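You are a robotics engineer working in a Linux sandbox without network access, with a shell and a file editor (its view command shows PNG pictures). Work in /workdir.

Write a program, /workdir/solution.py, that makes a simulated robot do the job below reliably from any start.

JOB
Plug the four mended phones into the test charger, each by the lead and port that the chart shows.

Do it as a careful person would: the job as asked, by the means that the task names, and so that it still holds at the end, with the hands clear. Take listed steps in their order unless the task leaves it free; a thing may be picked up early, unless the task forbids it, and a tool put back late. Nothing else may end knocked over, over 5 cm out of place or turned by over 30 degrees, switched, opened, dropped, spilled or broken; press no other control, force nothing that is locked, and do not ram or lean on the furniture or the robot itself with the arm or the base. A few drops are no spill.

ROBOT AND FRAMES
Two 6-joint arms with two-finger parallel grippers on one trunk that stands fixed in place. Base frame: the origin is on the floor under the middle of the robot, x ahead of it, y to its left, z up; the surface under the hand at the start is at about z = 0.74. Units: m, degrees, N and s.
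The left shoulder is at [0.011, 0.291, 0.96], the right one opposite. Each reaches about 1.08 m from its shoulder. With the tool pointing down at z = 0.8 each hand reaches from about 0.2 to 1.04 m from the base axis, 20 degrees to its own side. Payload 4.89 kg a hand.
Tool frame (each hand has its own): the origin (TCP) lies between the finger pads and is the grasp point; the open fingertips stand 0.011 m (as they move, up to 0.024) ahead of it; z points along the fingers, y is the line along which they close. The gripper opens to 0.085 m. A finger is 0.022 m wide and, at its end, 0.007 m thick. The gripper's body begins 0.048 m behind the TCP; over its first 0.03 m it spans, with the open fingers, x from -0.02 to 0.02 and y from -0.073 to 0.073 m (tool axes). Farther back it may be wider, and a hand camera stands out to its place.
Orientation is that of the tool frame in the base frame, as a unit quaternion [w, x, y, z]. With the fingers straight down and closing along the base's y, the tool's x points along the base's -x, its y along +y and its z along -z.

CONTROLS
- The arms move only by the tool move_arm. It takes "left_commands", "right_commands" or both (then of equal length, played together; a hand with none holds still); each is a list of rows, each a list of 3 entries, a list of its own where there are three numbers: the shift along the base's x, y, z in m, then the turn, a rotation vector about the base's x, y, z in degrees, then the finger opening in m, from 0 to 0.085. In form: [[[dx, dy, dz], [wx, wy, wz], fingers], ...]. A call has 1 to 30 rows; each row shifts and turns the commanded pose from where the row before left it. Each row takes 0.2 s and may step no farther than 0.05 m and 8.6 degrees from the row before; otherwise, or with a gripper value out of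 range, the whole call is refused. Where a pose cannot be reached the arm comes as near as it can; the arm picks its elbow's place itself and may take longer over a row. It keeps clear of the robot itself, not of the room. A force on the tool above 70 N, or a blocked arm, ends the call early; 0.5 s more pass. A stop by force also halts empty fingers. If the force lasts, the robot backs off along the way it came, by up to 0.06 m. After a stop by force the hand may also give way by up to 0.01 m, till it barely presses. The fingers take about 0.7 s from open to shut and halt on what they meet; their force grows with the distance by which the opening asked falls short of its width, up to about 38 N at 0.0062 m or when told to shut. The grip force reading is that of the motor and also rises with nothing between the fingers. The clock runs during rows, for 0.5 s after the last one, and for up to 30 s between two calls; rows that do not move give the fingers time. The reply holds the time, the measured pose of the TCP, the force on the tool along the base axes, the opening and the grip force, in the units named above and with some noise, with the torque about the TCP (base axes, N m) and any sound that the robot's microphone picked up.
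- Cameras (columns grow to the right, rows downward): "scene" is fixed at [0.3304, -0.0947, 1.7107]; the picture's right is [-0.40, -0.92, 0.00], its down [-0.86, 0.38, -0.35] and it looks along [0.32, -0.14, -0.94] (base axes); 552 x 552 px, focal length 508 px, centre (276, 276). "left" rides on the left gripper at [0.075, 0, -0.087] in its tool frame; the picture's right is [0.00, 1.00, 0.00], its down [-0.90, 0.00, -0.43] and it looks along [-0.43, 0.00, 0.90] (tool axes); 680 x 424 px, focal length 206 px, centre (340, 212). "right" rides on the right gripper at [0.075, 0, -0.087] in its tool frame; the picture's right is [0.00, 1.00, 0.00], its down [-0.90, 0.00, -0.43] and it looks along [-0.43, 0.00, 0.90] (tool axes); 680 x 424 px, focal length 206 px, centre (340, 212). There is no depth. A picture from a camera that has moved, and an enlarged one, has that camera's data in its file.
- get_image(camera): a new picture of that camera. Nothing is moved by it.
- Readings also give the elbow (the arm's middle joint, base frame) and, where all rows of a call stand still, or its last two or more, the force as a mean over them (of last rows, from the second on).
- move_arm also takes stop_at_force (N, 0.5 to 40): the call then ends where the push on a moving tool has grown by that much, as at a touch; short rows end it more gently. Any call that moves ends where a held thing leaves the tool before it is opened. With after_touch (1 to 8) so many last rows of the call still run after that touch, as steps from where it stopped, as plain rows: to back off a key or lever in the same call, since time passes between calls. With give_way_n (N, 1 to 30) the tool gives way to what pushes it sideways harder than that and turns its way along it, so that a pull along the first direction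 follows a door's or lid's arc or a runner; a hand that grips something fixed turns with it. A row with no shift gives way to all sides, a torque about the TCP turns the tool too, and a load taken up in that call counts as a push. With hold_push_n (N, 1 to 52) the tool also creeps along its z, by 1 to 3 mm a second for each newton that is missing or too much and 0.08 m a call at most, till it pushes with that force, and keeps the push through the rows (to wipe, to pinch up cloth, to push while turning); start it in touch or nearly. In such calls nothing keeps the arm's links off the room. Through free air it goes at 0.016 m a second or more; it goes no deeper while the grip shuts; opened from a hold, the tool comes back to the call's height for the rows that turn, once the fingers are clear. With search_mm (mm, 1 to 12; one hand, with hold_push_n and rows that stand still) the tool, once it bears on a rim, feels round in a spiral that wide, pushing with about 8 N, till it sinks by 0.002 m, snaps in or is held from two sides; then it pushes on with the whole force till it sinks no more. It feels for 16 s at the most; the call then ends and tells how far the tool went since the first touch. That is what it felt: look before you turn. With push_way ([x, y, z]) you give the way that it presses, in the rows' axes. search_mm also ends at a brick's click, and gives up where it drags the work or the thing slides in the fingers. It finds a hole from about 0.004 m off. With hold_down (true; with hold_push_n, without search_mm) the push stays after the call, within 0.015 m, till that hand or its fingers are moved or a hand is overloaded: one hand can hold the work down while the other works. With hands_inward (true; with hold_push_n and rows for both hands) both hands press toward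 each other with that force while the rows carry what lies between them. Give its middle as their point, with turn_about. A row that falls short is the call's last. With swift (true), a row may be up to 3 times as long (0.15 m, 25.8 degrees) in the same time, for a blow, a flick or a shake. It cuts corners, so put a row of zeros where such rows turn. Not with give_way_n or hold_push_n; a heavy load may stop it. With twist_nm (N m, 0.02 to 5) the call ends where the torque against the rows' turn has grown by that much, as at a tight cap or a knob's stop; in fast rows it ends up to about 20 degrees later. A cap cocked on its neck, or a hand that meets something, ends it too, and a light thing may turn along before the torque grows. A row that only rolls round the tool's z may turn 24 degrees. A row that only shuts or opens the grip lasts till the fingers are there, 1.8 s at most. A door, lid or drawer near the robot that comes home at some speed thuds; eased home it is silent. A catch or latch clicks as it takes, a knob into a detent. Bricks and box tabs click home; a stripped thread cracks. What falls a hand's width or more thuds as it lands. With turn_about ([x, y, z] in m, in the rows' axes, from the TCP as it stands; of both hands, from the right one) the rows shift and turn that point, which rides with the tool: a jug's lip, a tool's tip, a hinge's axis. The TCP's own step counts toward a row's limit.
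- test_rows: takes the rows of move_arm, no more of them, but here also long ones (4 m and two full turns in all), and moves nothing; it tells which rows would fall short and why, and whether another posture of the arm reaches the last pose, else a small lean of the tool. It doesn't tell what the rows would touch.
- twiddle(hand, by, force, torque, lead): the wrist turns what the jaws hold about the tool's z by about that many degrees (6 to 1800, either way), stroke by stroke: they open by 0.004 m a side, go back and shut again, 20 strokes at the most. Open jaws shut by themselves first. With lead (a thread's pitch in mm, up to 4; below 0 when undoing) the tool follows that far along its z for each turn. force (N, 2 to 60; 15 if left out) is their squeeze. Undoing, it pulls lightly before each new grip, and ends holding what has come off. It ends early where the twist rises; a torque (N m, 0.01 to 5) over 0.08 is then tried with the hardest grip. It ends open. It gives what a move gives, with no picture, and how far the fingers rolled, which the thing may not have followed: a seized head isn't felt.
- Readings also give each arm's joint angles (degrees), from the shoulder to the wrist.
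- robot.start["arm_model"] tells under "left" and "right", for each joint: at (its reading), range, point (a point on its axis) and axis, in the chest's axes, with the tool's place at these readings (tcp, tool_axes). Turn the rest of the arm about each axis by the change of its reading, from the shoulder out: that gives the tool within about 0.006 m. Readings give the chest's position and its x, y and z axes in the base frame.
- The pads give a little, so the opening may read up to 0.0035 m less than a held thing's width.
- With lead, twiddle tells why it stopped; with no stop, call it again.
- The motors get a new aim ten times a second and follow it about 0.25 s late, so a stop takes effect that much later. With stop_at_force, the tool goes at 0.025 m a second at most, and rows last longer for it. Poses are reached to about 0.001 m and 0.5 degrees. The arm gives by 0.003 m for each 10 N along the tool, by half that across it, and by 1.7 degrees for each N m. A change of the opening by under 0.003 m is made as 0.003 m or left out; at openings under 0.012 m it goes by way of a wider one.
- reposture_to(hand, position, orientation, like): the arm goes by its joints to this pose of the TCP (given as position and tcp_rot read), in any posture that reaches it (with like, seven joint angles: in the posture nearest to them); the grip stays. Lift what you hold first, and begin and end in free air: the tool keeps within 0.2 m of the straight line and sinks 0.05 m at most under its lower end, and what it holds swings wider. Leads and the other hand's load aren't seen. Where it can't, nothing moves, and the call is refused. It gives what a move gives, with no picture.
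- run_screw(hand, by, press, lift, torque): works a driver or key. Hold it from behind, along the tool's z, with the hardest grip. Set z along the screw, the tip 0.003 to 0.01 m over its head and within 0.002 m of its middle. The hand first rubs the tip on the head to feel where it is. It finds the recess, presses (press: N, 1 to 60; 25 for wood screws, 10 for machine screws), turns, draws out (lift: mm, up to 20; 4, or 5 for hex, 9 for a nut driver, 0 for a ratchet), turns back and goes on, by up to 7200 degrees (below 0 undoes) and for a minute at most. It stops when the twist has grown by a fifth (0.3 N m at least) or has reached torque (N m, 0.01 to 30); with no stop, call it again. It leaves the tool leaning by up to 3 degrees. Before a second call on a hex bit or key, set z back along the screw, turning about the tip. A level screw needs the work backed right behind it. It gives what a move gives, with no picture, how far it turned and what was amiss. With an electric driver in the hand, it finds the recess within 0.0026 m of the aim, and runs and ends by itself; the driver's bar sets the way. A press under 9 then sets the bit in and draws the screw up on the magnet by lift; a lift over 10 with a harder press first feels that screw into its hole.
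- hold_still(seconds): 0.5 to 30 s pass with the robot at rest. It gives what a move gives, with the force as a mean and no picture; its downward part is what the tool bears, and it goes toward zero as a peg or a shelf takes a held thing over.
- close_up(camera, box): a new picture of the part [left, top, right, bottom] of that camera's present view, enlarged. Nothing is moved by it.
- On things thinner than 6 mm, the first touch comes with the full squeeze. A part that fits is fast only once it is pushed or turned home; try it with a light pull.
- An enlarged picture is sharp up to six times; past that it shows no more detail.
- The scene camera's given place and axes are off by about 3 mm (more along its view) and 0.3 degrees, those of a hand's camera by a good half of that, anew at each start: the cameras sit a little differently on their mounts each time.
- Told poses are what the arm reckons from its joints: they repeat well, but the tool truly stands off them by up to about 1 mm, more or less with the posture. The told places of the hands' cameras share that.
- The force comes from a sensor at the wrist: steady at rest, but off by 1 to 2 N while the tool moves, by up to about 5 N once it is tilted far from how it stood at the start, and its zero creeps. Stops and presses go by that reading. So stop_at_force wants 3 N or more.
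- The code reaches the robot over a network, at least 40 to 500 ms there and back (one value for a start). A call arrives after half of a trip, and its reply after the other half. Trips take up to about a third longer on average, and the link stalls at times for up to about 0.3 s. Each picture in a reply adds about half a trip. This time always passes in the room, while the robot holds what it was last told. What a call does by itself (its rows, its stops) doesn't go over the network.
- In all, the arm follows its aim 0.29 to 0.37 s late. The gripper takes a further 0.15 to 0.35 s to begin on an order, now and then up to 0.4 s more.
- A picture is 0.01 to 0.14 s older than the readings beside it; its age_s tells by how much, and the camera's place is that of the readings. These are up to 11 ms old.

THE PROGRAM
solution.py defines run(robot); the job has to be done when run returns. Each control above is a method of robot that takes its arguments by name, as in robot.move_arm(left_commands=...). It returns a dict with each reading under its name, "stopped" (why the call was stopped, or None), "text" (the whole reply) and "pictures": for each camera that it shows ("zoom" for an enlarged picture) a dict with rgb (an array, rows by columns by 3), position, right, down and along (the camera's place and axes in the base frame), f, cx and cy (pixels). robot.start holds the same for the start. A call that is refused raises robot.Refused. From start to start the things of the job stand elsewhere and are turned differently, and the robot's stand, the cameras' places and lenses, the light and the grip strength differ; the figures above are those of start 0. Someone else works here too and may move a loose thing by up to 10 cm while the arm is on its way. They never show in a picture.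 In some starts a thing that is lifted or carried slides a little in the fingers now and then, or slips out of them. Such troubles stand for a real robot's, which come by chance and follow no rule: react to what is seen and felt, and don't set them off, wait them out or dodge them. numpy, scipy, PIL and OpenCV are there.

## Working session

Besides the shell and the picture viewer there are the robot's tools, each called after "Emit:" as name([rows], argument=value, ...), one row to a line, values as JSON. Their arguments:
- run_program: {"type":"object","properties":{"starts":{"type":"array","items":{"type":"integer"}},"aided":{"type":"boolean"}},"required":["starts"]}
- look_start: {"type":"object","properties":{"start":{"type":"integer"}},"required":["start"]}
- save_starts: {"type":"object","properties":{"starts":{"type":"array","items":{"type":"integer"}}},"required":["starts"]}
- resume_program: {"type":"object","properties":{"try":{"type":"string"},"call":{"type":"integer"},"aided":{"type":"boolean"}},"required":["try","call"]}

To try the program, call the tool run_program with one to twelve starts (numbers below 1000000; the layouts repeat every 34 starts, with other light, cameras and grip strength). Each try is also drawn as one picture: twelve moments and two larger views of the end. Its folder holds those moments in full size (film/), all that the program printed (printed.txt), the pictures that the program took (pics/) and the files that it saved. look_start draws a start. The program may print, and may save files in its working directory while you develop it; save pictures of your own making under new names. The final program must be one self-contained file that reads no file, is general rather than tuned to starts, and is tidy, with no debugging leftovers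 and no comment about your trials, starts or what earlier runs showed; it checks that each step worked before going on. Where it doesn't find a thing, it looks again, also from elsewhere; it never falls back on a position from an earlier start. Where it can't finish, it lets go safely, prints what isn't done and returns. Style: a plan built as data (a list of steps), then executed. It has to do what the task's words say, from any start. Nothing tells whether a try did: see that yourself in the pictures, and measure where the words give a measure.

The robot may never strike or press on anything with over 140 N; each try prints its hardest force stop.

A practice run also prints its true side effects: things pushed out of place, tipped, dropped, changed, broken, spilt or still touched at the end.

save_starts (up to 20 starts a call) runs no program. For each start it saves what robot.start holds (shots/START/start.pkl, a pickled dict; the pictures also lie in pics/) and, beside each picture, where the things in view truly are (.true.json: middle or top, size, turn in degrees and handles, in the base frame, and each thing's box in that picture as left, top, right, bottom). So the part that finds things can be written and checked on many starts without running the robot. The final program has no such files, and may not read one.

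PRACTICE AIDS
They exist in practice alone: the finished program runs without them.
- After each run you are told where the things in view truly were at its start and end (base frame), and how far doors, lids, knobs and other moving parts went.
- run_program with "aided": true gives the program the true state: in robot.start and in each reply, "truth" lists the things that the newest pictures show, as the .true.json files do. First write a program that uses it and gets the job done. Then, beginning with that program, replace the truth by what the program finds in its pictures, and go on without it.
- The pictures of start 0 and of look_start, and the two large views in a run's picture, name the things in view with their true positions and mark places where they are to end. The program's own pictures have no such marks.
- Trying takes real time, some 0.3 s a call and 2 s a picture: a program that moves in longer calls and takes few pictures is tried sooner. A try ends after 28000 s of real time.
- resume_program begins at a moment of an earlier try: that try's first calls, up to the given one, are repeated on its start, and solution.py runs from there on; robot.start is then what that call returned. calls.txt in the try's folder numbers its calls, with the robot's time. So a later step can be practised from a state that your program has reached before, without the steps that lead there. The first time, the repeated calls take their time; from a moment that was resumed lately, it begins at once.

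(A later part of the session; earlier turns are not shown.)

```bash
cd /workdir && cat src/g_job.py
```

```text
# ---------------------------------------------------------------- the job

@dataclass
class Socket:
    """A socket's mouth; shifts tell, for each camera, how to move it so that it sees the mouth there."""
    name: str
    shape: PlugShape
    pose: Pose
    shifts: dict = field(default_factory=dict)

    def plug_pose(self, height):
        """A plug that stands on end with its tip so high over the mouth."""
        return self.pose @ Pose(Z * (height + self.shape.body[0] / 2 + self.shape.tip[0]), turn(Y, 90))

    @property
    def seated(self):
        return self.plug_pose(-self.shape.tip[0])

    def shift_in(self, view, reach):
        """How to move a view's camera so that it sees the mouth where it is; None if it does not see it."""
        pixel = spot_socket(view, self.pose, self.shape, reach)
        if pixel is None:
            return None
        ray, offset = view.rays(pixel), self.pose.p - view.camera.p
        return offset - ray * (offset @ ray)


@dataclass(eq=False)
class Step:
    """Put one end of a lead into a socket; mate is the step for its other end.

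    gap is by how much the plug stands short of home in the socket, None while it is elsewhere.
    """
    lead: str
    socket: Socket
    mate: "Step" = None
    gap: float = None
    tries: int = 0
    balked: bool = False
    tipping: float = -52

    def __str__(self):
        return f"the {self.lead} lead into {self.socket.name}"

    @property
    def done(self):
        return self.gap is not None and self.gap < 0.0025

    @property
    def anchor(self):
        """Where the cord leaves the lead's other plug, if that is in its socket."""
        return self.mate.socket.seated.p + 0.025 * Z if self.mate.gap is not None else None


@dataclass
class Survey:
    """A plug (None if it is hidden), the views about it, and its own and the other leads as balls."""
    plug: Plug
    views: list
    own: tuple
    others: tuple

    def with_others(self, chosen):
        return tuple(np.concatenate([own[chosen], others]) for own, others in zip(self.own, self.others))

    def about_plug(self):
        """The balls of all leads but those of the plug itself."""
        outer = Box(self.plug.pose.shifted(-0.008 * self.plug.pose.R[:, 0]), np.add(self.plug.shape.body, [0.016, 0, 0]))
        return self.with_others(outer.distance(self.own[0]) > 0.004)

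    def about_cord(self):
        """The balls of all leads but those of this one's cord."""
        return self.with_others(self.own[1] > 0.0032)


class Job:
    """The right hand plugs; the left one only lends its camera."""

    def __init__(self, robot):
        self.hand, self.watcher = Arm(robot, "right"), Arm(robot, "left")
        self.charger = self.phones = self.workplace = None

    # ------------------------------------------------------------ looking about

    def near_charger(self, x, y, height):
        return self.charger.place([x, y, height - CHARGER_SIZE[2]])

    def park_watcher(self):
        park = Pose(np.array([0.55, 0.45, 1.1]), tool_frame(-70, 58))
        if np.linalg.norm(self.watcher.pose.p - park.p) > 0.01:
            self.watcher.move(park, opening=0.02)

    def post_watcher(self, shape):
        """Bring the left camera to where it looks along the row of sockets of a shape, a little from behind."""
        x, yaw = (0.055, -70) if shape is WIDE else (0.1, -80)
        self.watcher.aim_camera(self.near_charger(x, 0.33, 0.29), self.charger.R @ tool_frame(yaw, 58))

    def aloft(self, pose):
        """A pose over this one at which the hand is clear of the phones and their cords."""
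        return self.hand.model.drawn_in(Pose(np.r_[pose.p[:2], TABLE_Z + TRAVEL_HEIGHT], pose.R))

    def rise(self):
        if self.hand.pose.p[2] < TABLE_Z + TRAVEL_HEIGHT - 0.01:
            self.hand.move(self.aloft(self.hand.pose))

    def look_from(self, place, target, half_height):
        lean = np.degrees(np.arctan2(target[0] - place[0], place[2] - target[2])) - 6
        self.hand.aim_camera(place, tool_frame(0, lean), opening=0.085)
        return self.hand.close_up(target, half_height)

    def find_fixture(self):
        """Find the charger and the phones' sockets, and how the right camera sits on its mount."""
        for place in SEARCH_PLACES:
            self.hand.move(Pose(np.array(place), tool_frame(0, 0)), opening=0.085)
            view = self.hand.picture()
            charger = find_charger(view)
            note("charger", charger and charger.p)  #dbg
            if charger is None:
                continue
            self.hand.calibration.gains = self.hand.calibration.gains * colour_gains(view, charger)
            target, views = charger.place([0.045, 0, 0.06]), []
            for lean, roll in ((10, -70), (12, 0), (10, 70), (25, 140), (35, 0)):
                orientation = tool_frame(0, lean, roll)
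                self.hand.aim_camera(target - orientation @ [-0.027, 0, 0.27], orientation)
                views.append(self.hand.close_up(target, 0.14))
            fixture = adjust_fixture(views, charger, find_phone_sockets(views, charger))
            note("fixture", fixture and (fixture[0].p, heading_of(fixture[0].R[:, 0]), fixture[1], fixture[2]))  #dbg
            colours = fixture and phone_colours(views[-1], *fixture[:2])
            if colours:
                self.charger, places, self.hand.calibration.mount = fixture
                self.phones = dict(zip(colours, places))
                self.workplace = Workplace(self.charger, places)
                return
        raise Trouble("the charger and the phones were not found")

    def find_chart(self):
        for y, height in ((0.05, 0.32), (-0.05, 0.3), (0.12, 0.36), (0.0, 0.4)):
            self.hand.aim_camera(self.near_charger(-0.22, y, height), tool_frame(0, 62))
            chart = read_chart(self.hand.close_up(self.near_charger(0.22, y + 0.04, 0.18), 0.24), self.charger)
            note("chart", chart)  #dbg
            if chart:
                return chart
        raise Trouble("the chart could not be read")

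    def make_plan(self):
        """Two steps for each line of the chart."""
        self.park_watcher()
        self.find_fixture()
        plan = []
        for number, lead, colour in self.find_chart():
            wide = Step(lead, Socket(f"port {number}", WIDE, Pose(port_places(self.charger)[number - 1], self.charger.R)))
            slim = Step(lead, Socket(f"the {colour} phone", SLIM, Pose(self.phones[colour], self.charger.R)))
            wide.mate, slim.mate = slim, wide
            plan += [wide, slim]
        return plan

    def sight_row(self, row):
        """Note where the left camera sees a row of sockets; what most of them tell stands in for a miss."""
        self.post_watcher(row[0].shape)
        views = [self.watcher.close_up(socket.pose.p, 0.03) for socket in row]
        shifts = [socket.shift_in(view, 0.018) for socket, view in zip(row, views)]
        common = np.median([shift for shift in shifts if shift is not None] or [np.zeros(3)], axis=0)
        for socket, view in zip(row, views):
            view.camera = view.camera.shifted(common)
            rest = socket.shift_in(view, 0.005)
            socket.shifts["left"] = common + rest if rest is not None and np.linalg.norm(rest) < 0.0012 else common
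            note("sight left", socket.name, 1000 * common, rest is not None and 1000 * rest)  #dbg

    def sight_sockets(self, sockets):
        """See each socket with both cameras, from where they will see its plug."""
        rows = [sorted((socket for socket in sockets if socket.shape is shape), key=lambda socket: socket.pose.p[1])
                for shape in (SLIM, WIDE)]
        for row in rows:
            self.sight_row(row)
        self.watcher.calibration.gains = colour_gains(self.watcher.picture(), self.charger)
        self.park_watcher()
        for socket in rows[0] + rows[1]:
            over = socket.plug_pose(0.07) @ hold_of(socket.shape, socket.shape.leans[0]).inverse()
            if abs(over.p[2] - self.hand.pose.p[2]) > 0.02:
                self.hand.move(Pose(np.r_[over.p[:2], self.hand.pose.p[2]], over.R), opening=0.03)
            self.hand.move(over)
            shift = socket.shift_in(self.hand.close_up(socket.pose.p, 0.03), 0.005)
            socket.shifts["right"] = shift if shift is not None and np.linalg.norm(shift) < 0.002 else np.zeros(3)
            note("sight right", socket.name, shift is not None and 1000 * shift)  #dbg
        self.hand.shift(-0.05 * self.charger.R[:, 0])

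    def near_view(self, arm, socket, target):
        """A close view of a plug at a socket, true to where that camera saw the socket."""
        view = arm.close_up(target, 0.035)
        view.camera = view.camera.shifted(socket.shifts[arm.side])
        view.strictness = 0.6 if arm is self.watcher else 0.8
        if arm is self.watcher:
            view.blinds = finger_boxes(self.hand.pose, self.hand.width)[:1]
        return view

    def review(self, plan):
        """See how each plug that was tried stands in its socket; where one is missed, look once more."""
        doubtful, views = [step for step in plan if step.tries], []
        for places in REVIEW_PLACES:
            if not doubtful:
                return
            self.rise()
            views += [self.look_from(self.near_charger(*place), self.near_charger(0.04, 0, 0.105), 0.115) for place in places]
            for step in doubtful:
                seated = step.socket.seated
                plug = fit_plug(views, step.lead, step.socket.shape, seated)
                sunk, *aside = seated.local(plug.pose.p)
                stands = plug.misfit < 0.45 and np.linalg.norm(aside) < 0.005 and plug.pose.R[2, 0] < -0.95
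                step.gap = -sunk if stands and -sunk < step.socket.shape.tip[0] + 0.001 else None
                if plug.misfit < 0.7 and (plug.misfit > 0.25 or not step.done or abs(sunk) > 0.0012 or np.linalg.norm(aside) > 0.002): show("review", views, step.lead, plug); note("  review", step, round(plug.misfit, 2), (1000 * seated.local(plug.pose.p)).round(1))  #dbg
            note("review", [str(step) for step in doubtful if not step.done])  #dbg
            doubtful = [step for step in doubtful if not step.done]

    # ------------------------------------------------------------ finding a plug

    def on_bench(self, points):
        """Which points lie where a lead can lie, and not on the chart or the things aside."""
        x, y, _ = np.moveaxis(self.charger.local(points), -1, 0)
        return (x < 0.13) & (x > -0.4) & (y < 0.262) & (y > -0.45)

    def overview(self):
        self.rise()
        return self.look_from(self.near_charger(-0.15, 0, 0.42), self.near_charger(-0.12, 0, 0), 0.215)

    def bench_places(self, view, mask):
        places = view.on_plane(np.argwhere(mask)[:, ::-1], self.workplace.table * Z)
        return places[self.on_bench(places)]

    def next_step(self, steps, overview):
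        """The rest of a lead that is begun, else the wide end of the lead that lies uppermost."""
        pixel_size = overview.pixel_size(self.near_charger(-0.1, 0, 0))
        pixels = np.indices(overview.grey.shape)[::-1].transpose(1, 2, 0)
        bench = self.on_bench(overview.on_plane(pixels, self.workplace.table * Z))

        def burden(step):
            covered = crossings(overview.masks[step.lead] & bench, overview.other_leads(step.lead), pixel_size)
            note("  covered", step.lead, covered)  #dbg
            return step.tries // 5, not step.mate.done, covered, -step.socket.pose.p[1]

        return min(steps, key=burden)

    def extent(self, places):
        """The middle of some places on the bench, and how far to look about it."""
        if len(places) < 5:
            return self.near_charger(-0.1, 0, 0), 0.3
        low, high = places.min(axis=0), places.max(axis=0)
        return (low + high) / 2, max(((high - low) / 2).max() + 0.05, 0.09)

    def where_to_look(self, step, overview):
        """The extent of the loose plugs of a lead, else of the whole lead."""
        pixel_size = overview.pixel_size(self.near_charger(-0.1, 0, 0))
        places = self.bench_places(overview, thickness_map(overview, step.lead, pixel_size) > 0.0033 / pixel_size)
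        if step.anchor is not None:
            plugged = overview.on_plane(overview.project(step.anchor - 0.015 * Z), self.workplace.table * Z)
            places = places[np.linalg.norm(places - plugged, axis=1) > 0.045]
        if len(places) < 5 or step.tries % 3 == 0:
            places = self.bench_places(overview, overview.masks[step.lead])
        return self.extent(places)

    def survey(self, step, focus, half):
        """Look at a place from three sides and find the plug for a step."""
        middle = self.charger.local(focus)[1]
        views = [self.look_from(self.near_charger(x, np.clip(middle + y, -0.21 + 0.12 * (y >= 0), 0.34), height), focus, half)
                 for x, y, height in SURVEY_PLACES[(step.tries - 1) % len(SURVEY_PLACES)]]
        balls = {}
        for lead in LEAD_COLOURS:
            points, radii = lead_points(views, lead, focus)
            balls[lead] = points[self.on_bench(points)], radii[self.on_bench(points)]
        own, shape, table = balls.pop(step.lead), step.socket.shape, self.workplace.table
        keep("survey", (step.lead, shape.name, views, focus))  #dbg
        spots = [spot for spot in thick_spots(*own) if step.anchor is None or np.linalg.norm(spot - step.anchor + 0.015 * Z) > 0.025]
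        plugs = []
        for spot in spots[:3]:
            plug = plug_at(views, step.lead, shape, own[0], spot, table)
            rival = plug_at(views, step.lead, SLIM, own[0], spot, table).misfit if shape is WIDE else 1.0
            note("  spot", round(plug.misfit, 2), round(rival, 2), tell(plug))  #dbg
            if plug.misfit < min(rival, 0.35):
                plugs.append(plug)
        others = tuple(np.concatenate(part) for part in zip(*balls.values()))
        return Survey(min(plugs, key=lambda plug: plug.misfit, default=None), views, own, others)

    def find_plug(self, step, overview):
        """Survey a lead, and once more from near if its plug was at the edge of the views."""
        focus, half = self.where_to_look(step, overview)
        survey = self.survey(step, focus, half)
        if survey.plug and np.linalg.norm(survey.plug.pose.p - focus) > 0.05:
            survey = self.survey(step, survey.plug.pose.p, 0.09)
        if survey.plug: show("survey", survey.views, step.lead, survey.plug)  #dbg
        return survey

    # ------------------------------------------------------------ taking and laying down

    def hover_over(self, grasp):
        hover = grasp.pose.backed_off(HOVER)
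        short_of_limit = hover.R @ turn(Z, -0.1 * self.hand.model.solve(grasp.pose)[5])
        self.hand.move(self.aloft(Pose(hover.p, short_of_limit)), opening=grasp.opening)
        self.hand.move(hover)

    def close_on(self, grasp):
        """Go down gently about a thing, and shut the fingers."""
< truncated lines 301-337 >
...e(self, step, survey, grasp):
        """Take a plug, if it still lies there; give its pose in the tool's frame."""
        plug = survey.plug
        self.hover_over(grasp)
        view = self.hand.close_up(plug.pose.p, 0.04)
        again = fit_plug(survey.views + [view], step.lead, plug.shape, plug.pose, (0.002, 0.001), table=self.workplace.table)
        misfit = outline_misfit([view], step.lead, plug.shape, again.pose)[0]
        show("hover", [view], step.lead, again); note("  hover", round(misfit, 2), tell(again))  #dbg
        if misfit > 0.35:
            raise Trouble("the plug no longer lies where it was seen")
        grasp.pose = grasp.pose.shifted(again.pose.p - plug.pose.p)
        step.balked = True
        self.close_on(grasp)
        if not self.holds_squarely(plug.shape):
            self.let_go()
            raise Trouble("the fingers did not get the plug by its sides")
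        step.balked = False
        hold = self.hand.pose.inverse() @ again.pose
        along = unit(hold.R[:, 0] * [1, 0, 1])
        return Pose(hold.p * [1, 0, 1], np.column_stack([along, Y, np.cross(along, Y)]))

    def plug_pinch(self, survey):
        """A grasp from above of a plug, however it is rolled, or None."""
        plug = survey.plug
        if plug is None or abs(plug.pose.R[2, 0]) > 0.8:
            return None
        breadth = np.abs(level_frame(plug.pose.p, plug.pose.R[:, 0]).R[:, 1] @ plug.pose.R) @ plug.shape.body
        grasps = pinches(plug.pose.p, plug.pose.R[:, 0], breadth, self.workplace.table)
        return best_grasp(grasps, self.hand.model, self.workplace, *survey.about_plug())

    def cord_pinch(self, step, survey):
        """A grasp of the cord as near to the plug, or to the end where it is hidden, as may be."""
        points, radii = survey.own
        if survey.plug:
            end = survey.plug.pose.p
        elif len(points) > 10 and step.tries > 1:
            lengths = lengths_along(points, points[np.argmin(radii)] if step.anchor is None else step.anchor)
            end = points[np.argmax(np.where(np.isfinite(lengths), lengths, 0))]
        else:
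            raise Trouble("its plug is not to be seen")
        grasps = cord_pinches(points, radii, end, self.workplace.table)
        grasp = best_grasp(grasps, self.hand.model, self.workplace, *survey.about_cord())
        if grasp is None:
            raise Trouble("the lead cannot be taken as it lies")
        return grasp

    def lay_places(self, step, survey, tipping):
        """Poses on the bench for a plug, each with a cost.

        A cord that comes down from a socket rolls its free plug as it winds, so that plug is to
        point toward the side that takes its roll away.
        """
        if step.anchor is None:
            now = self.charger.local(survey.plug.pose.p)[1] if survey.plug else 0
            return [(Pose(self.near_charger(x, y, 0), self.charger.R @ turn(Z, heading)), 0.03 * abs(y - now) + abs(heading) / 1e4)
                    for x, y, heading in product((-0.07, -0.1, -0.13), np.arange(-0.24, 0.17, 0.02), (0, -40, 40))]
        foot = Pose(np.r_[step.anchor[:2], self.workplace.table], self.charger.R @ turn(Z, 180))
        best = -1.2 * tipping
        if survey.plug and not tipping:
            best = np.clip(heading_of(survey.plug.pose.R[:, 0] @ foot.R) + 2.5 * np.clip(survey.plug.roll, -25, 25), -60, 90)
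        places = [(Pose(foot.place(reach * turn(Z, side) @ X), foot.R @ turn(Z, heading)),
                   0.0002 * (abs(heading - best) + abs(side - best / 6)) + 0.1 * abs(reach - 0.2))
                  for side, reach, heading in product(range(-40, 41, 10), (0.22, 0.19, 0.16), range(-90, 91, 15))]
        return [(place, cost) for place, cost in places if np.linalg.norm(place.p - step.anchor) < TETHER]

    def lay_pose(self, step, survey, overview, grasp, tipping):
        """The tool's pose that lays a plug where the hand has room and other leads are not near."""
        table, opening = self.workplace.table, self.hand.width + 0.01
        taken = [[9, 9, 9], *self.bench_places(overview, overview.other_leads(step.lead))]
        if step.anchor is None and survey.plug:
            taken += list(survey.own[0][np.linalg.norm(survey.own[0] - survey.plug.pose.p, axis=1) > 0.04])
        tree = cKDTree(np.array(taken)[:, :2])

        def cost(entry):
            place, extra = entry
            return extra - min(tree.query(place.place([[-0.012, 0, 0], [0.008, 0, 0]])[:, :2])[0].min(), 0.024)

        hold = self.hand.pose.inverse() @ grasp.part
        for place, _ in sorted(self.lay_places(step, survey, tipping), key=cost):
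            cord = -place.R[:, 0] if step.anchor is None else (step.anchor + 0.06 * Z - place.p) / CORD_LENGTH
            part = Pose(place.p + grasp.behind * cord, place.R @ turn(X, tipping))
            tool = part @ hold.inverse()
            tool = tool.shifted(Z * (part.p[2] + 0.001 - lowest_fingertip(tool, opening)))
            if self.charger.local(part.p)[0] > -0.25 and self.workplace.admits(self.hand.model, tool, opening):
                note("  lay_pose", self.charger.local(part.p).round(3), round(heading_of(part.R[:, 0])), tipping)  #dbg
                return tool
        raise Trouble("there is no room to lay the plug")

    def lifted(self, step, grasp, tool):
        """A pose over this one at which a lead clears what it has to pass, as far as its cord allows."""
        lift = 0.04 if self.charger.local(grasp.pose.p)[0] < -0.05 and grasp.behind < 0.06 else 0.1
        if step.anchor is not None:
            offset = tool.p - step.anchor
            lift = min(lift, np.sqrt(max((CORD_LENGTH - 0.025 - grasp.behind) ** 2 - offset[:2] @ offset[:2], 0)) - offset[2])
        return tool.shifted(Z * max(lift, 0.03))

    def lay_out(self, step, survey, overview):
        """Move a plug that cannot be taken as it lies to a free place, and tip it over if it is on edge."""
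        grasp, way = self.plug_pinch(survey), []
        if grasp is None:
            whole = self.survey(step, *self.extent(self.bench_places(overview, overview.masks[step.lead])))
            survey = replace(whole, plug=survey.plug or whole.plug)
            grasp = self.plug_pinch(survey) or self.cord_pinch(step, survey)
        note("  lay_out", round(grasp.behind, 3), round(grasp.cost, 1))  #dbg
        step.balked = False
        self.hover_over(grasp)
        self.close_on(grasp)
        try:
            if self.hand.width < 0.001:
                raise Trouble("the fingers did not get the lead")
            on_edge = not grasp.behind and self.hand.width < step.socket.shape.body[2] + 0.002
            tool = self.lay_pose(step, survey, overview, grasp, step.tipping * on_edge)
            step.tipping *= -1 if on_edge else 1
            for pose in (self.lifted(step, grasp, self.hand.pose), self.lifted(step, grasp, tool), tool.shifted(0.012 * Z)):
                way.append(self.hand.pose)
                self.carry(self.hand.model.drawn_in(pose))
            self.hand.feel(-0.012 * Z, 4, 0.015)
        except Trouble:
            self.put_back(way) if way else self.let_go()
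            raise
        self.let_go()

    def way_to_socket(self, step, hold):
        """The tool's poses from over a taken plug to over its socket."""
        over = step.socket.plug_pose(INSPECTION_HEIGHT) @ hold.inverse()
        start, table = self.hand.pose, self.workplace.table

        def at(x, y, height, orientation):
            return Pose(np.r_[step.socket.pose.place([x, y, 0])[:2], table + height], orientation)

        if step.anchor is None:
            return [self.hand.model.drawn_in(start.shifted(0.12 * Z)), at(-0.19, 0.05, TRAVEL_HEIGHT, start.R),
                    at(-0.19, 0.05, TRAVEL_HEIGHT, over.R), at(-0.19, 0.05, over.p[2] - table, over.R), over]
        ahead, between, _ = step.socket.pose.local(step.anchor) * [1, 0.5, 1]
        ahead = min(ahead, 0) - 0.065
        return [start.shifted(0.06 * Z), at(ahead, between, 0.18, start.R), at(ahead, between, 0.2, over.R),
                at(-0.07, 0, over.p[2] - table, over.R), over]

    # ------------------------------------------------------------ plugging

    def inspect(self, step, hold):
        """How the plug sits in the fingers, by both cameras; a small tilt is not believed."""
        shape = step.socket.shape
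        views = [self.near_view(arm, step.socket, (self.hand.pose @ hold).p) for arm in (self.hand, self.watcher)]
        tool = self.hand.pose_in(views[0])
        guess = tool @ hold
        keep("inspect", (step.lead, shape.name, views, guess, tool))  #dbg
        plug = fit_plug(views, step.lead, shape, guess, freedom=HELD)
        note("  tilt", turn_between(guess.R, plug.pose.R).round(1))  #dbg
        if np.linalg.norm(turn_between(guess.R, plug.pose.R)) < 7.5:
            plug = fit_plug(views, step.lead, shape, guess, freedom=HELD * [1, 1, 1, 1, 0.05, 1])
        misfits = outline_misfit(views, step.lead, shape, plug.pose)
        show("inspect", views, step.lead, plug); note("  inspect", misfits.round(2), (1000 * guess.local(plug.pose.p)).round(1), turn_between(guess.R, plug.pose.R).round(1), tell(plug).split("|")[-1])  #dbg
        if not misfits[0] < 0.3:
            raise Trouble("the plug is not to be seen in the fingers")
        return tool.inverse() @ plug.pose

    def line_up(self, step, hold):
        """Stand the plug upright over its socket; give its pose in the tool's frame."""
        for _ in range(3):
            if not self.holds_squarely(step.socket.shape):
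                raise Trouble("the plug has slipped in the fingers")
            hold = self.inspect(step, hold)
            if self.workplace.clearance(self.hand.model, step.socket.seated @ hold.inverse(), self.hand.width) < -0.003:
                raise Trouble("the plug sits askew in the fingers")
            over = step.socket.plug_pose(INSPECTION_HEIGHT) @ hold.inverse()
            if np.linalg.norm(turn_between(self.hand.pose.R, over.R)) < 5:
                break
            self.hand.move(over, speed=0.08)
        return hold

    def depth(self, socket, hold):
        """How far the held plug's tip is below a socket's mouth."""
        return socket.plug_pose(0).p[2] - (self.hand.pose @ hold).p[2]

    def push(self, socket, hold, force):
        """Push the plug down; tell whether it is home: it snapped, or came to a firm stop at the right depth."""
        tip = socket.shape.tip[0]
        firm = self.hand.feel(-Z * (tip - self.depth(socket, hold) + force / 1200), force, 0.006)
        note("  push", force, (1000 * socket.plug_pose(0).local((self.hand.pose @ hold).p)).round(1), self.hand.reading.get("heard"), self.hand.width)  #dbg
        return self.hand.heard("snap") or (firm and force > 30 and abs(self.depth(socket, hold) - tip) < 0.0025)

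    def push_home(self, step, hold):
        """Try the socket's middle, then places about it, till the plug goes in."""
        socket = step.socket
        for offsets in PROBES:
            hold = self.line_up(step, hold)
            self.hand.settle(socket.plug_pose(0.003) @ hold.inverse())
            for aside in np.diff(offsets, axis=0, prepend=0):
                if aside.any():
                    self.hand.nudge(socket.pose.R @ [*aside, 0])
                if self.push(socket, hold, 20) or (self.depth(socket, hold) > 0.0014 and self.push(socket, hold, 34)):
                    return
                slid = self.depth(socket, hold) > 0.005
                self.hand.nudge(Z * (self.depth(socket, hold) + 0.003))
                if slid:
                    break
            self.hand.move(socket.plug_pose(INSPECTION_HEIGHT) @ hold.inverse(), speed=0.05)
        raise Trouble("the plug does not go in")

    def leave_socket(self):
        self.let_go()
        self.park_watcher()
        self.hand.shift(-0.08 * self.charger.R[:, 0], guard=SNAG_FORCE)

    def press_again(self, step):
        """Take a plug that stands in its socket short of home, and push it on."""
        socket, shape = step.socket, step.socket.shape
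        hold = hold_of(shape, shape.leans[0])
        plug = socket.seated.shifted(step.gap * Z)
        grasp = Grasp(plug @ hold.inverse(), shape.body[1] + 0.012, 0, plug)
        self.hover_over(grasp)
        self.close_on(grasp)
        if self.holds_squarely(shape):
            self.push(socket, hold, 40)
        self.leave_socket()

    def plug_in(self, step, overview):
        survey = self.find_plug(step, overview)
        grasps = plugging_grasps(survey.plug, self.workplace.table) if survey.plug and not step.balked else []
        grasp = grasps and best_grasp(grasps, self.hand.model, self.workplace, *survey.about_plug())
        note("  grasp", grasp and (round(grasp.cost, 1), grasp.opening))  #dbg
        if not grasp:
            self.lay_out(step, survey, overview)
            return
        hold, way = self.take(step, survey, grasp), []
        try:
            for pose in self.way_to_socket(step, hold):
                way.append(self.hand.pose)
                self.carry(pose)
            way.append(self.hand.pose)
            self.post_watcher(step.socket.shape)
            self.push_home(step, hold)
        except Trouble:
            self.put_back(way)
            raise
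        self.leave_socket()

    def recover(self):
        """After a mishap, draw the empty hand a little toward the free room before the charger."""
        with suppress(Trouble):
            self.park_watcher()
        with suppress(Trouble):
            self.hand.shift(0.04 * unit(self.near_charger(-0.2, 0, 0.4) - self.hand.pose.p), speed=0.08)

    def carry_out(self, plan):
        """Work at the open steps, looking after each try at what is done, till none is left."""
        self.sight_sockets([step.socket for step in plan])
        idle = 0
        while idle < 4:
            idle += 1
            try:
                self.review(plan)
                steps = [step for step in plan if not step.done and step.tries < MOST_TRIES
                         and (step.socket.shape is WIDE or step.mate.done)]
                if not steps:
                    return
                overview = self.overview()
                step = self.next_step(steps, overview)
                note("STEP", step, step.tries, clock(self.hand))  #dbg
                step.tries, idle = step.tries + 1, 0
                self.plug_in(step, overview) if step.gap is None else self.press_again(step)
            except Trouble as trouble:
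                print(f"{trouble}")  #dbg
                note("  TROUBLE", trouble)  #dbg
                self.recover()


def run(robot):
    robot = watched(robot)  #dbg
    job = Job(robot)
    try:
        plan = job.make_plan()
        job.carry_out(plan)
    except Trouble as trouble:
        print(f"Not done: {trouble}.")
        return
    for step in plan:
        if not step.done:
            print(f"Not done: {step}.")
```

```bash
cd /workdir && cat src/f_grasp.py
```

```text
# ---------------------------------------------------------------- grasps

@dataclass
class Grasp:
    """Where the tool closes, and from what opening; part is what it takes, behind how far that is from the plug."""
    pose: Pose
    opening: float
    cost: float
    part: Pose
    behind: float = 0.0


def hand_balls(opening):
    """Balls (x, y, z, radius) in the tool's frame that fill the hand; the fingertips' corners first."""
    half, tip = opening / 2, FINGER_WIDTH / 2
    finger = [(x * tip, half + y, FINGER_REACH, 0) for x in (-1, 1) for y in (0, 0.007)]
    linkage = [(x * 0.008, half + y, z, radius) for x in (-1, 1)
               for y, z, radius in ((0.005, 0.012, 0.004), (0.01, -0.002, 0.005), (0.022, -0.028, 0.009),
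                                    (0.04, -0.05, 0.012), (0.048, -0.068, 0.012))]
    body = [(0, 0, -z, 0.043) for z in (0.09, 0.13, 0.17, 0.22, 0.27)] + [(0.081, 0, -0.1, 0.02), (-0.05, 0, -0.108, 0.026)]
    return np.array([(x, side * y, z, radius) for x, y, z, radius in finger + linkage for side in (-1, 1)] + body)


class Workplace:
    """What the hand must keep clear of, as boxes about the charger."""

    def __init__(self, charger, phones):
        def box(low, high):
            return Box(charger.shifted(charger.R @ (np.add(low, high) / 2)), np.subtract(high, low))

        rack, _, top = charger.local(phones).mean(axis=0)
        table = -CHARGER_SIZE[2]
        self.table = charger.p[2] + table
        self.fixtures = [
            box((PORT_BEHIND_MIDDLE - 0.0305, -0.094, table), (0.0245 - PORT_BEHIND_MIDDLE, 0.094, 0)),
            box((-0.013, -0.112, table), (0.007, 0.112, table + 0.006)),
            box((rack - 0.028, -0.178, table), (rack + 0.028, 0.178, table + 0.006)),
            box((rack - 0.012, -0.165, table), (rack + 0.012, 0.165, table + 0.05)),
            box((rack - 0.007, -0.157, table), (rack + 0.007, 0.157, top)),
        ]
        self.surroundings = [
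            box((rack + 0.06, -0.6, table), (0.6, 0.8, 0.4)),
            box((-0.21, 0.255, table), (0.05, 0.6, table + 0.008)),
            box((-0.21, 0.264, table), (0.05, 0.6, table + 0.032)),
            box((-1, -1, -1), (1, -0.44, 1)),
        ]

    def clearance(self, model, tool, opening):
        """The least room about the hand, the wrist and the forearm; the fingertips may touch the table."""
        joints = model.solve(tool)
        if joints is None:
            return -np.inf
        balls = hand_balls(opening)
        elbow, *wrist = model.forward(joints)[1][2:5]
        middles = np.vstack([tool.place(balls[:, :3]), wrist, np.linspace(elbow, wrist[0], 5)])
        radii = np.r_[balls[:, 3], 0.065, 0.06, np.full(5, 0.06)]
        return min(np.min(middles[8:, 2] - radii[8:]) - self.table + 0.002,
                   *(np.min(box.distance(middles) - radii) for box in self.fixtures + self.surroundings))

    def admits(self, model, tool, opening):
        """Whether the hand can come to a pose along its fingers, and leave it so."""
        return (self.clearance(model, tool, opening) > 0.002
                and self.clearance(model, tool.backed_off(HOVER), opening) > 0.005)


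def in_the_way(tool, opening, points, radii):
    """How deep the closing fingers would cut into these balls, but for the nearest two."""
    if len(points) < 3:
        return -0.01
    swept = Box(tool.shifted(tool.R[:, 2] * (FINGER_REACH - 0.03)), np.array([FINGER_WIDTH, opening + 0.015, 0.06]))
    return float(np.sort(radii - swept.distance(points))[-3])


def lowest_fingertip(tool, opening):
    return tool.place(hand_balls(opening)[:8, :3])[:, 2].min()


def best_grasp(grasps, model, workplace, points, radii):
    """The cheapest grasp that the arm can reach and that is free of fixtures and cords."""
    for grasp in grasps:
        grasp.cost += 1000 * max(in_the_way(grasp.pose, grasp.opening, points, radii) + 0.0015, 0)
    for grasp in sorted(grasps, key=lambda grasp: grasp.cost):
        if in_the_way(grasp.pose, grasp.opening, points, radii) < 0.0005:
            grasp.pose, joints = model.nearest_roll(grasp.pose)
            if joints is not None and workplace.admits(model, grasp.pose, grasp.opening):
                return grasp
    return None


def hold_of(shape, lean):
    """The pose in the tool's frame of a plug that is held at this lean, its front left free."""
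    length, _, thickness = shape.body
    orientation = turn(Y, -90) @ tool_frame(0, lean)
    foremost, deepest = (orientation @ [side * FINGER_WIDTH / 2, 0, FINGER_REACH] for side in (1, -1))
    return Pose(np.array([length / 2 - 0.003 - foremost[0], 0, thickness / 2 + 0.002 - deepest[2]]), orientation).inverse()


def plugging_grasps(plug, table):
    """Grasps across a plug's width, from its cord's side, that leave its front free for the socket."""
    width = plug.shape.body[1]
    level = level_frame(plug.pose.p, plug.pose.R[:, 0])
    grasps = []
    for slant, lean, room, rise in product(range(-32, 33, 8), plug.shape.leans, (0.012, 0.006), (0, 0.0035)):
        frame = level @ Pose(np.zeros(3), turn(X, 180 + slant))
        tool = frame @ hold_of(plug.shape, lean).inverse()
        rise = max((table - lowest_fingertip(tool, width + room)) / max(-frame.R[2, 2], 0.1), rise)
        askew = abs(plug.roll - slant)
        if rise < 0.0055 and askew < 14:
            cost = (plug.shape.leans[0] - lean) / 4 + (askew / 8) ** 2 + 1500 * max(rise - 0.002, 0) + (room < 0.01)
            grasps.append(Grasp(tool.shifted(-rise * frame.R[:, 2]), width + room, cost, plug.pose))
    return grasps


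def pinches(place, direction, width, table, behind=0.0):
    """Grasps from above of a part of a lead that lies along this direction."""
    part, grasps = Pose(place, turn(Z, heading_of(direction))), []
    for way, lean, room in product((0, 180), (0, -20, 20), (0.014, 0.008)):
        heading = (heading_of(direction) + way + 180) % 360 - 180
        orientation = tool_frame(heading, lean)
        tool = Pose(place - orientation[:, 2] * (FINGER_REACH - 0.005), orientation)
        tool = tool.shifted(Z * max(table - lowest_fingertip(tool, width), 0))
        cost = 100 * behind + abs(lean) / 10 + abs(heading) / 180 + (room < 0.01)
        grasps.append(Grasp(tool, width + room, cost, part, behind))
    return grasps


def cord_pinches(points, radii, plug_place, table):
    """Grasps all along a cord, as far as it can be followed from a plug's place."""
    lengths = lengths_along(points, plug_place)
    grasps = []
    for behind in np.arange(0.034, 0.22, 0.008):
        ahead, here, after = (np.abs(lengths - behind - by) < 0.003 for by in (-0.006, 0, 0.006))
        if ahead.any() and here.any() and after.any() and np.ptp(points[here], axis=0).max() < 0.012 and radii[here].max() < 0.0032:
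            direction = unit(points[ahead].mean(axis=0) - points[after].mean(axis=0))
            if abs(direction[2]) < 0.8:
                grasps += pinches(points[here].mean(axis=0), direction, 2 * CORD_RADIUS, table, behind)
    return grasps
```

```bash
cd /workdir && sed -n 296,340p src/g_job.py; cat src/e_arm.py
```

```text
        self.hand.move(self.aloft(Pose(hover.p, short_of_limit)), opening=grasp.opening)
        self.hand.move(hover)

    def close_on(self, grasp):
        """Go down gently about a thing, and shut the fingers."""
        self.hand.move(grasp.pose.backed_off(0.02), speed=0.12, opening=grasp.opening)
        low = lowest_fingertip(grasp.pose, grasp.opening) < self.workplace.table + 0.001
        if self.hand.feel(grasp.pose.p - self.hand.pose.p - 0.002 * low * Z, 4, 0.008):
            if self.hand.pose.p[2] > grasp.pose.p[2] + 0.003:
                note("  early", self.hand.pose.p - grasp.pose.p)  #dbg
                self.hand.move(self.hand.pose.backed_off(0.05), speed=0.08)
                raise Trouble("the fingers came down on something")
            self.hand.play([(0.0006 * Z, np.zeros(3))])
        self.hand.grip(0.0)
        note("  closed", self.hand.width, (1000 * (self.hand.pose.p - grasp.pose.p)).round(1))  #dbg

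    def let_go(self):
        """Open a little and draw the fingers back along themselves."""
        self.hand.grip(min(self.hand.width + 0.01, 0.085))
        self.hand.move(self.hand.pose.backed_off(0.05), speed=0.08)

    def carry(self, pose):
        """Move with a lead in the fingers; stop if its cord is caught or it is lost."""
        width = self.hand.width
        self.hand.move(pose, speed=0.12, guard=SNAG_FORCE)
        if self.hand.width < width / 2:
            raise Trouble("the lead slipped out of the fingers")

    def put_back(self, way):
        """Go back through the poses of a carry, and leave the lead where it began."""
        with suppress(Trouble):
            self.park_watcher()
            for pose in reversed(way[1:]):
                self.hand.move(pose, speed=0.12)
            self.hand.move(way[0].shifted(0.015 * Z), speed=0.12)
            self.hand.feel(-0.013 * Z, 4, 0.015)
        self.let_go()

    def holds_squarely(self, shape):
        return abs(self.hand.width - shape.body[1] - 0.0001) < 0.001

    def take(self, step, survey, grasp):
        """Take a plug, if it still lies there; give its pose in the tool's frame."""
        plug = survey.plug
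        self.hover_over(grasp)
# ---------------------------------------------------------------- arms

class ArmModel:
    """The kinematics of one arm, from its description in the first readings."""
    JOINTS = [0, 1, 3, 4, 5, 6]
    ELBOW_UP = np.array([0.0, 30, 90, 160, 90, 0])

    def __init__(self, start, side):
        model = start["arm_model"][side]
        chest = Pose(np.array(start["chest position"]), np.array(start["chest axes"]).T)
        self.rest = np.array(model["at"])[self.JOINTS]
        self.limits = np.array(model["range"])[self.JOINTS]
        self.points = chest.place(np.array(model["point"])[self.JOINTS])
        self.axes = unit(np.array(model["axis"])[self.JOINTS] @ chest.R.T)
        self.tool = chest @ Pose(np.array(model["tcp"]), Rotation.from_matrix(np.array(model["tool_axes"]).T).as_matrix())

    def forward(self, joints):
        """The tool's pose, and a point and the direction of each joint's axis."""
        link, points, axes = Pose(np.zeros(3), np.eye(3)), [], []
        turns = Rotation.from_rotvec(self.axes * np.radians(joints - self.rest)[:, None]).as_matrix()
        for point, axis, rotation in zip(self.points, self.axes, turns):
            points.append(link.place(point))
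            axes.append(link.R @ axis)
            link = link @ Pose(point - rotation @ point, rotation)
        return link @ self.tool, np.array(points), np.array(axes)

    def solve(self, goal):
        """The joint angles for a pose, or None; the last one may lie beyond its limit."""
        joints = self.ELBOW_UP.copy()
        for _ in range(50):
            tool, points, axes = self.forward(joints)
            miss = np.r_[goal.p - tool.p, 0.3 * np.cross(tool.R[:, 2], goal.R[:, 2])]
            if np.linalg.norm(miss) < 2e-4 and tool.R[:, 2] @ goal.R[:, 2] > 0:
                joints[5] += turn_between(tool.R, goal.R) @ axes[5]
                joints[5] = (joints[5] + 180) % 360 - 180
                within = (joints > self.limits[:, 0] + 3) & (joints < self.limits[:, 1] - 3)
                return joints if within[:5].all() else None
            across = np.eye(3) - np.outer(tool.R[:, 2], tool.R[:, 2])
            jacobian = np.vstack([np.cross(axes, tool.p - points).T, 0.3 * across @ axes.T])[:, :5]
            change = np.linalg.solve(jacobian.T @ jacobian + 1e-5 * np.eye(5), jacobian.T @ miss)
            joints[:5] += np.degrees(change * min(1, 0.35 / np.abs(change).max()))
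        return None

    def drawn_in(self, goal):
        """The pose, brought toward the shoulder as far as the arm needs to reach it with a bent elbow."""
        for _ in range(12):
            joints = self.solve(goal)
            if joints is not None and joints[2] > 20:
                break
            goal = goal.shifted(0.02 * unit((self.points[0] - goal.p) * [1, 1, 0]))
        return goal

    def nearest_roll(self, goal, now=0.0):
        """The pose rolled, if need be, into the range of the last joint, which is at now; and its joints."""
        joints = self.solve(goal)
        if joints is None:
            return None, None
        if abs(joints[5] - now) > 320:
            joints[5] -= 360 * np.sign(joints[5])
        roll = np.clip(joints[5], *(self.limits[5] + [1.5, -1.5])) - joints[5]
        return Pose(goal.p, turn(self.forward(joints)[2][5], roll) @ goal.R), joints + roll * np.eye(6)[5]


def finger_boxes(tool, opening):
    """The two fingers, the one toward the tool's y first."""
    return [Box(tool.shifted(tool.R @ [0, side * (opening / 2 + 0.005), FINGER_REACH - 0.025]),
                np.array([FINGER_WIDTH, 0.01, 0.05])) for side in (1, -1)]


class Arm:
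    """One arm with its gripper and its camera."""

    def __init__(self, robot, side):
        self.robot, self.side = robot, side
        self.model = ArmModel(robot.start, side)
        self.reading = robot.start
        self.opening = min(self.width, 0.085)
        self.calibration = Calibration()
        self.lens = View(robot.start["pictures"][side], self.calibration)
        self.camera = self.pose.inverse() @ self.lens.told

    @property
    def pose(self):
        w, *xyz = self.reading[f"{self.side}_tcp_rot"]
        return Pose(np.array(self.reading[f"{self.side}_position"]), Rotation.from_quat([*xyz, w]).as_matrix())

    @property
    def width(self):
        return self.reading[f"{self.side}_width"]

    @property
    def joints(self):
        return np.array(self.reading[f"{self.side}_joint angles"])[ArmModel.JOINTS]

    def heard(self, sound):
        return sound in str(self.reading.get("heard"))

    def play(self, steps, **options):
        """Run (shift, turn) steps; tell whether something stopped them."""
        rows = [[np.asarray(shift, float).tolist(), np.asarray(rotation, float).tolist(), float(self.opening)]
                for shift, rotation in steps]
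        for first in range(0, len(rows), 30):
            try:
                self.reading = self.robot.move_arm(**{f"{self.side}_commands": rows[first:first + 30]}, **options)
            except self.robot.Refused as refusal:
                raise Trouble(f"a move was refused: {refusal}") from None
            if self.reading.get("heard") not in (None, "snap") or "as much as was asked" not in (self.reading["stopped"] or "as much as was asked"): note("  arm", self.reading.get("heard"), str(self.reading["stopped"])[:110])  #dbg
            if self.reading["stopped"]:
                return True
        return False

    def orientations_to(self, goal, end, count):
        """Orientations on the way to a pose; large turns go the way that the joints allow."""
        start = self.pose.R
        whole = turn_between(start, goal.R)
        if np.linalg.norm(whole) < 30:
            count = max(count, int(np.linalg.norm(whole) / 7) + 1)
            return [Rotation.from_rotvec(np.radians(whole) * k / count).as_matrix() @ start for k in range(1, count + 1)]
        for rows in range(count, count + 100, 2):
            way = [self.model.forward(joints)[0].R for joints in np.linspace(self.joints, end, rows + 1)[1:-1]] + [goal.R]
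            if max(np.linalg.norm(turn_between(*pair)) for pair in zip([start, *way], way)) < 8:
                return way
        raise Trouble("a turn cannot be made")

    def move(self, goal, speed=0.2, opening=None, guard=None):
        """Go straight to a pose; with a guard, stop where the force grows by that much."""
        if opening is not None:
            self.opening = opening
        start = self.pose
        goal, end = self.model.nearest_roll(goal, self.joints[5])
        if goal is None:
            raise Trouble("a pose is out of reach")
        way = self.orientations_to(goal, end, int(np.linalg.norm(goal.p - start.p) / (speed * ROW_TIME)) + 1)
        steps = [((goal.p - start.p) / len(way), turn_between(*pair)) for pair in zip([start.R, *way], way)]
        stopped = self.play(steps + [STILL], **({"stop_at_force": guard} if guard else {}))
        if stopped or np.linalg.norm(goal.p - self.pose.p) > 0.008:
            note("  short", goal.p, self.pose.p, self.joints)  #dbg
            raise Trouble(f"the {self.side} hand was held up on its way")

    def shift(self, by, **options):
        self.move(self.pose.shifted(np.asarray(by, float)), **options)

    def nudge(self, by):
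        count = int(np.linalg.norm(by) / 0.01) + 1
        self.play([(np.asarray(by) / count, np.zeros(3))] * count + [STILL])

    def settle(self, goal):
        """Come down to a pose by steps, evening out the arm's small errors on the way."""
        self.move(goal.shifted(0.006 * Z), speed=0.08)
        for count in (2, 3, 4):
            self.nudge((goal.p - self.pose.p) * [1, 1, 0] / count - 0.002 * Z)

    def feel(self, by, force, speed):
        """Creep along a line till the force grows by so much; tell whether it did."""
        count = int(np.linalg.norm(by) / (speed * ROW_TIME)) + 1
        return self.play([(np.asarray(by) / count, np.zeros(3))] * count, stop_at_force=force)

    def grip(self, opening):
        self.opening = opening
        self.play([STILL] * 3)

    def aim_camera(self, place, orientation, **options):
        """Bring the camera to a place, or as near as the arm reaches, with the tool in this orientation."""
        self.move(self.model.drawn_in(Pose(place - orientation @ self.camera.p, orientation)), **options)

    def picture(self):
        return View(self.robot.get_image(camera=self.side)["pictures"][self.side], self.calibration)

    def close_up(self, target, half_height):
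        """An enlarged picture that shows so much to either side of a point, or a little more."""
        self.lens.camera = self.pose @ self.camera
        size = np.array(self.lens.rgb.shape[1::-1])
        half = size * np.clip(half_height / self.lens.pixel_size(target) / size[1], 1 / 12, 1 / 2)
        middle = np.clip(self.lens.project(target), half, size - half)
        box = np.round([*(middle - half), *(middle + half)]).astype(int).tolist()
        picture = self.robot.close_up(camera=self.side, box=box)["pictures"]["zoom"]
        return View(picture, self.calibration, finger_boxes(self.pose, self.width))

    def pose_in(self, view):
        """The tool's pose at the moment of one of its camera's pictures."""
        return view.told @ self.camera.inverse()
```

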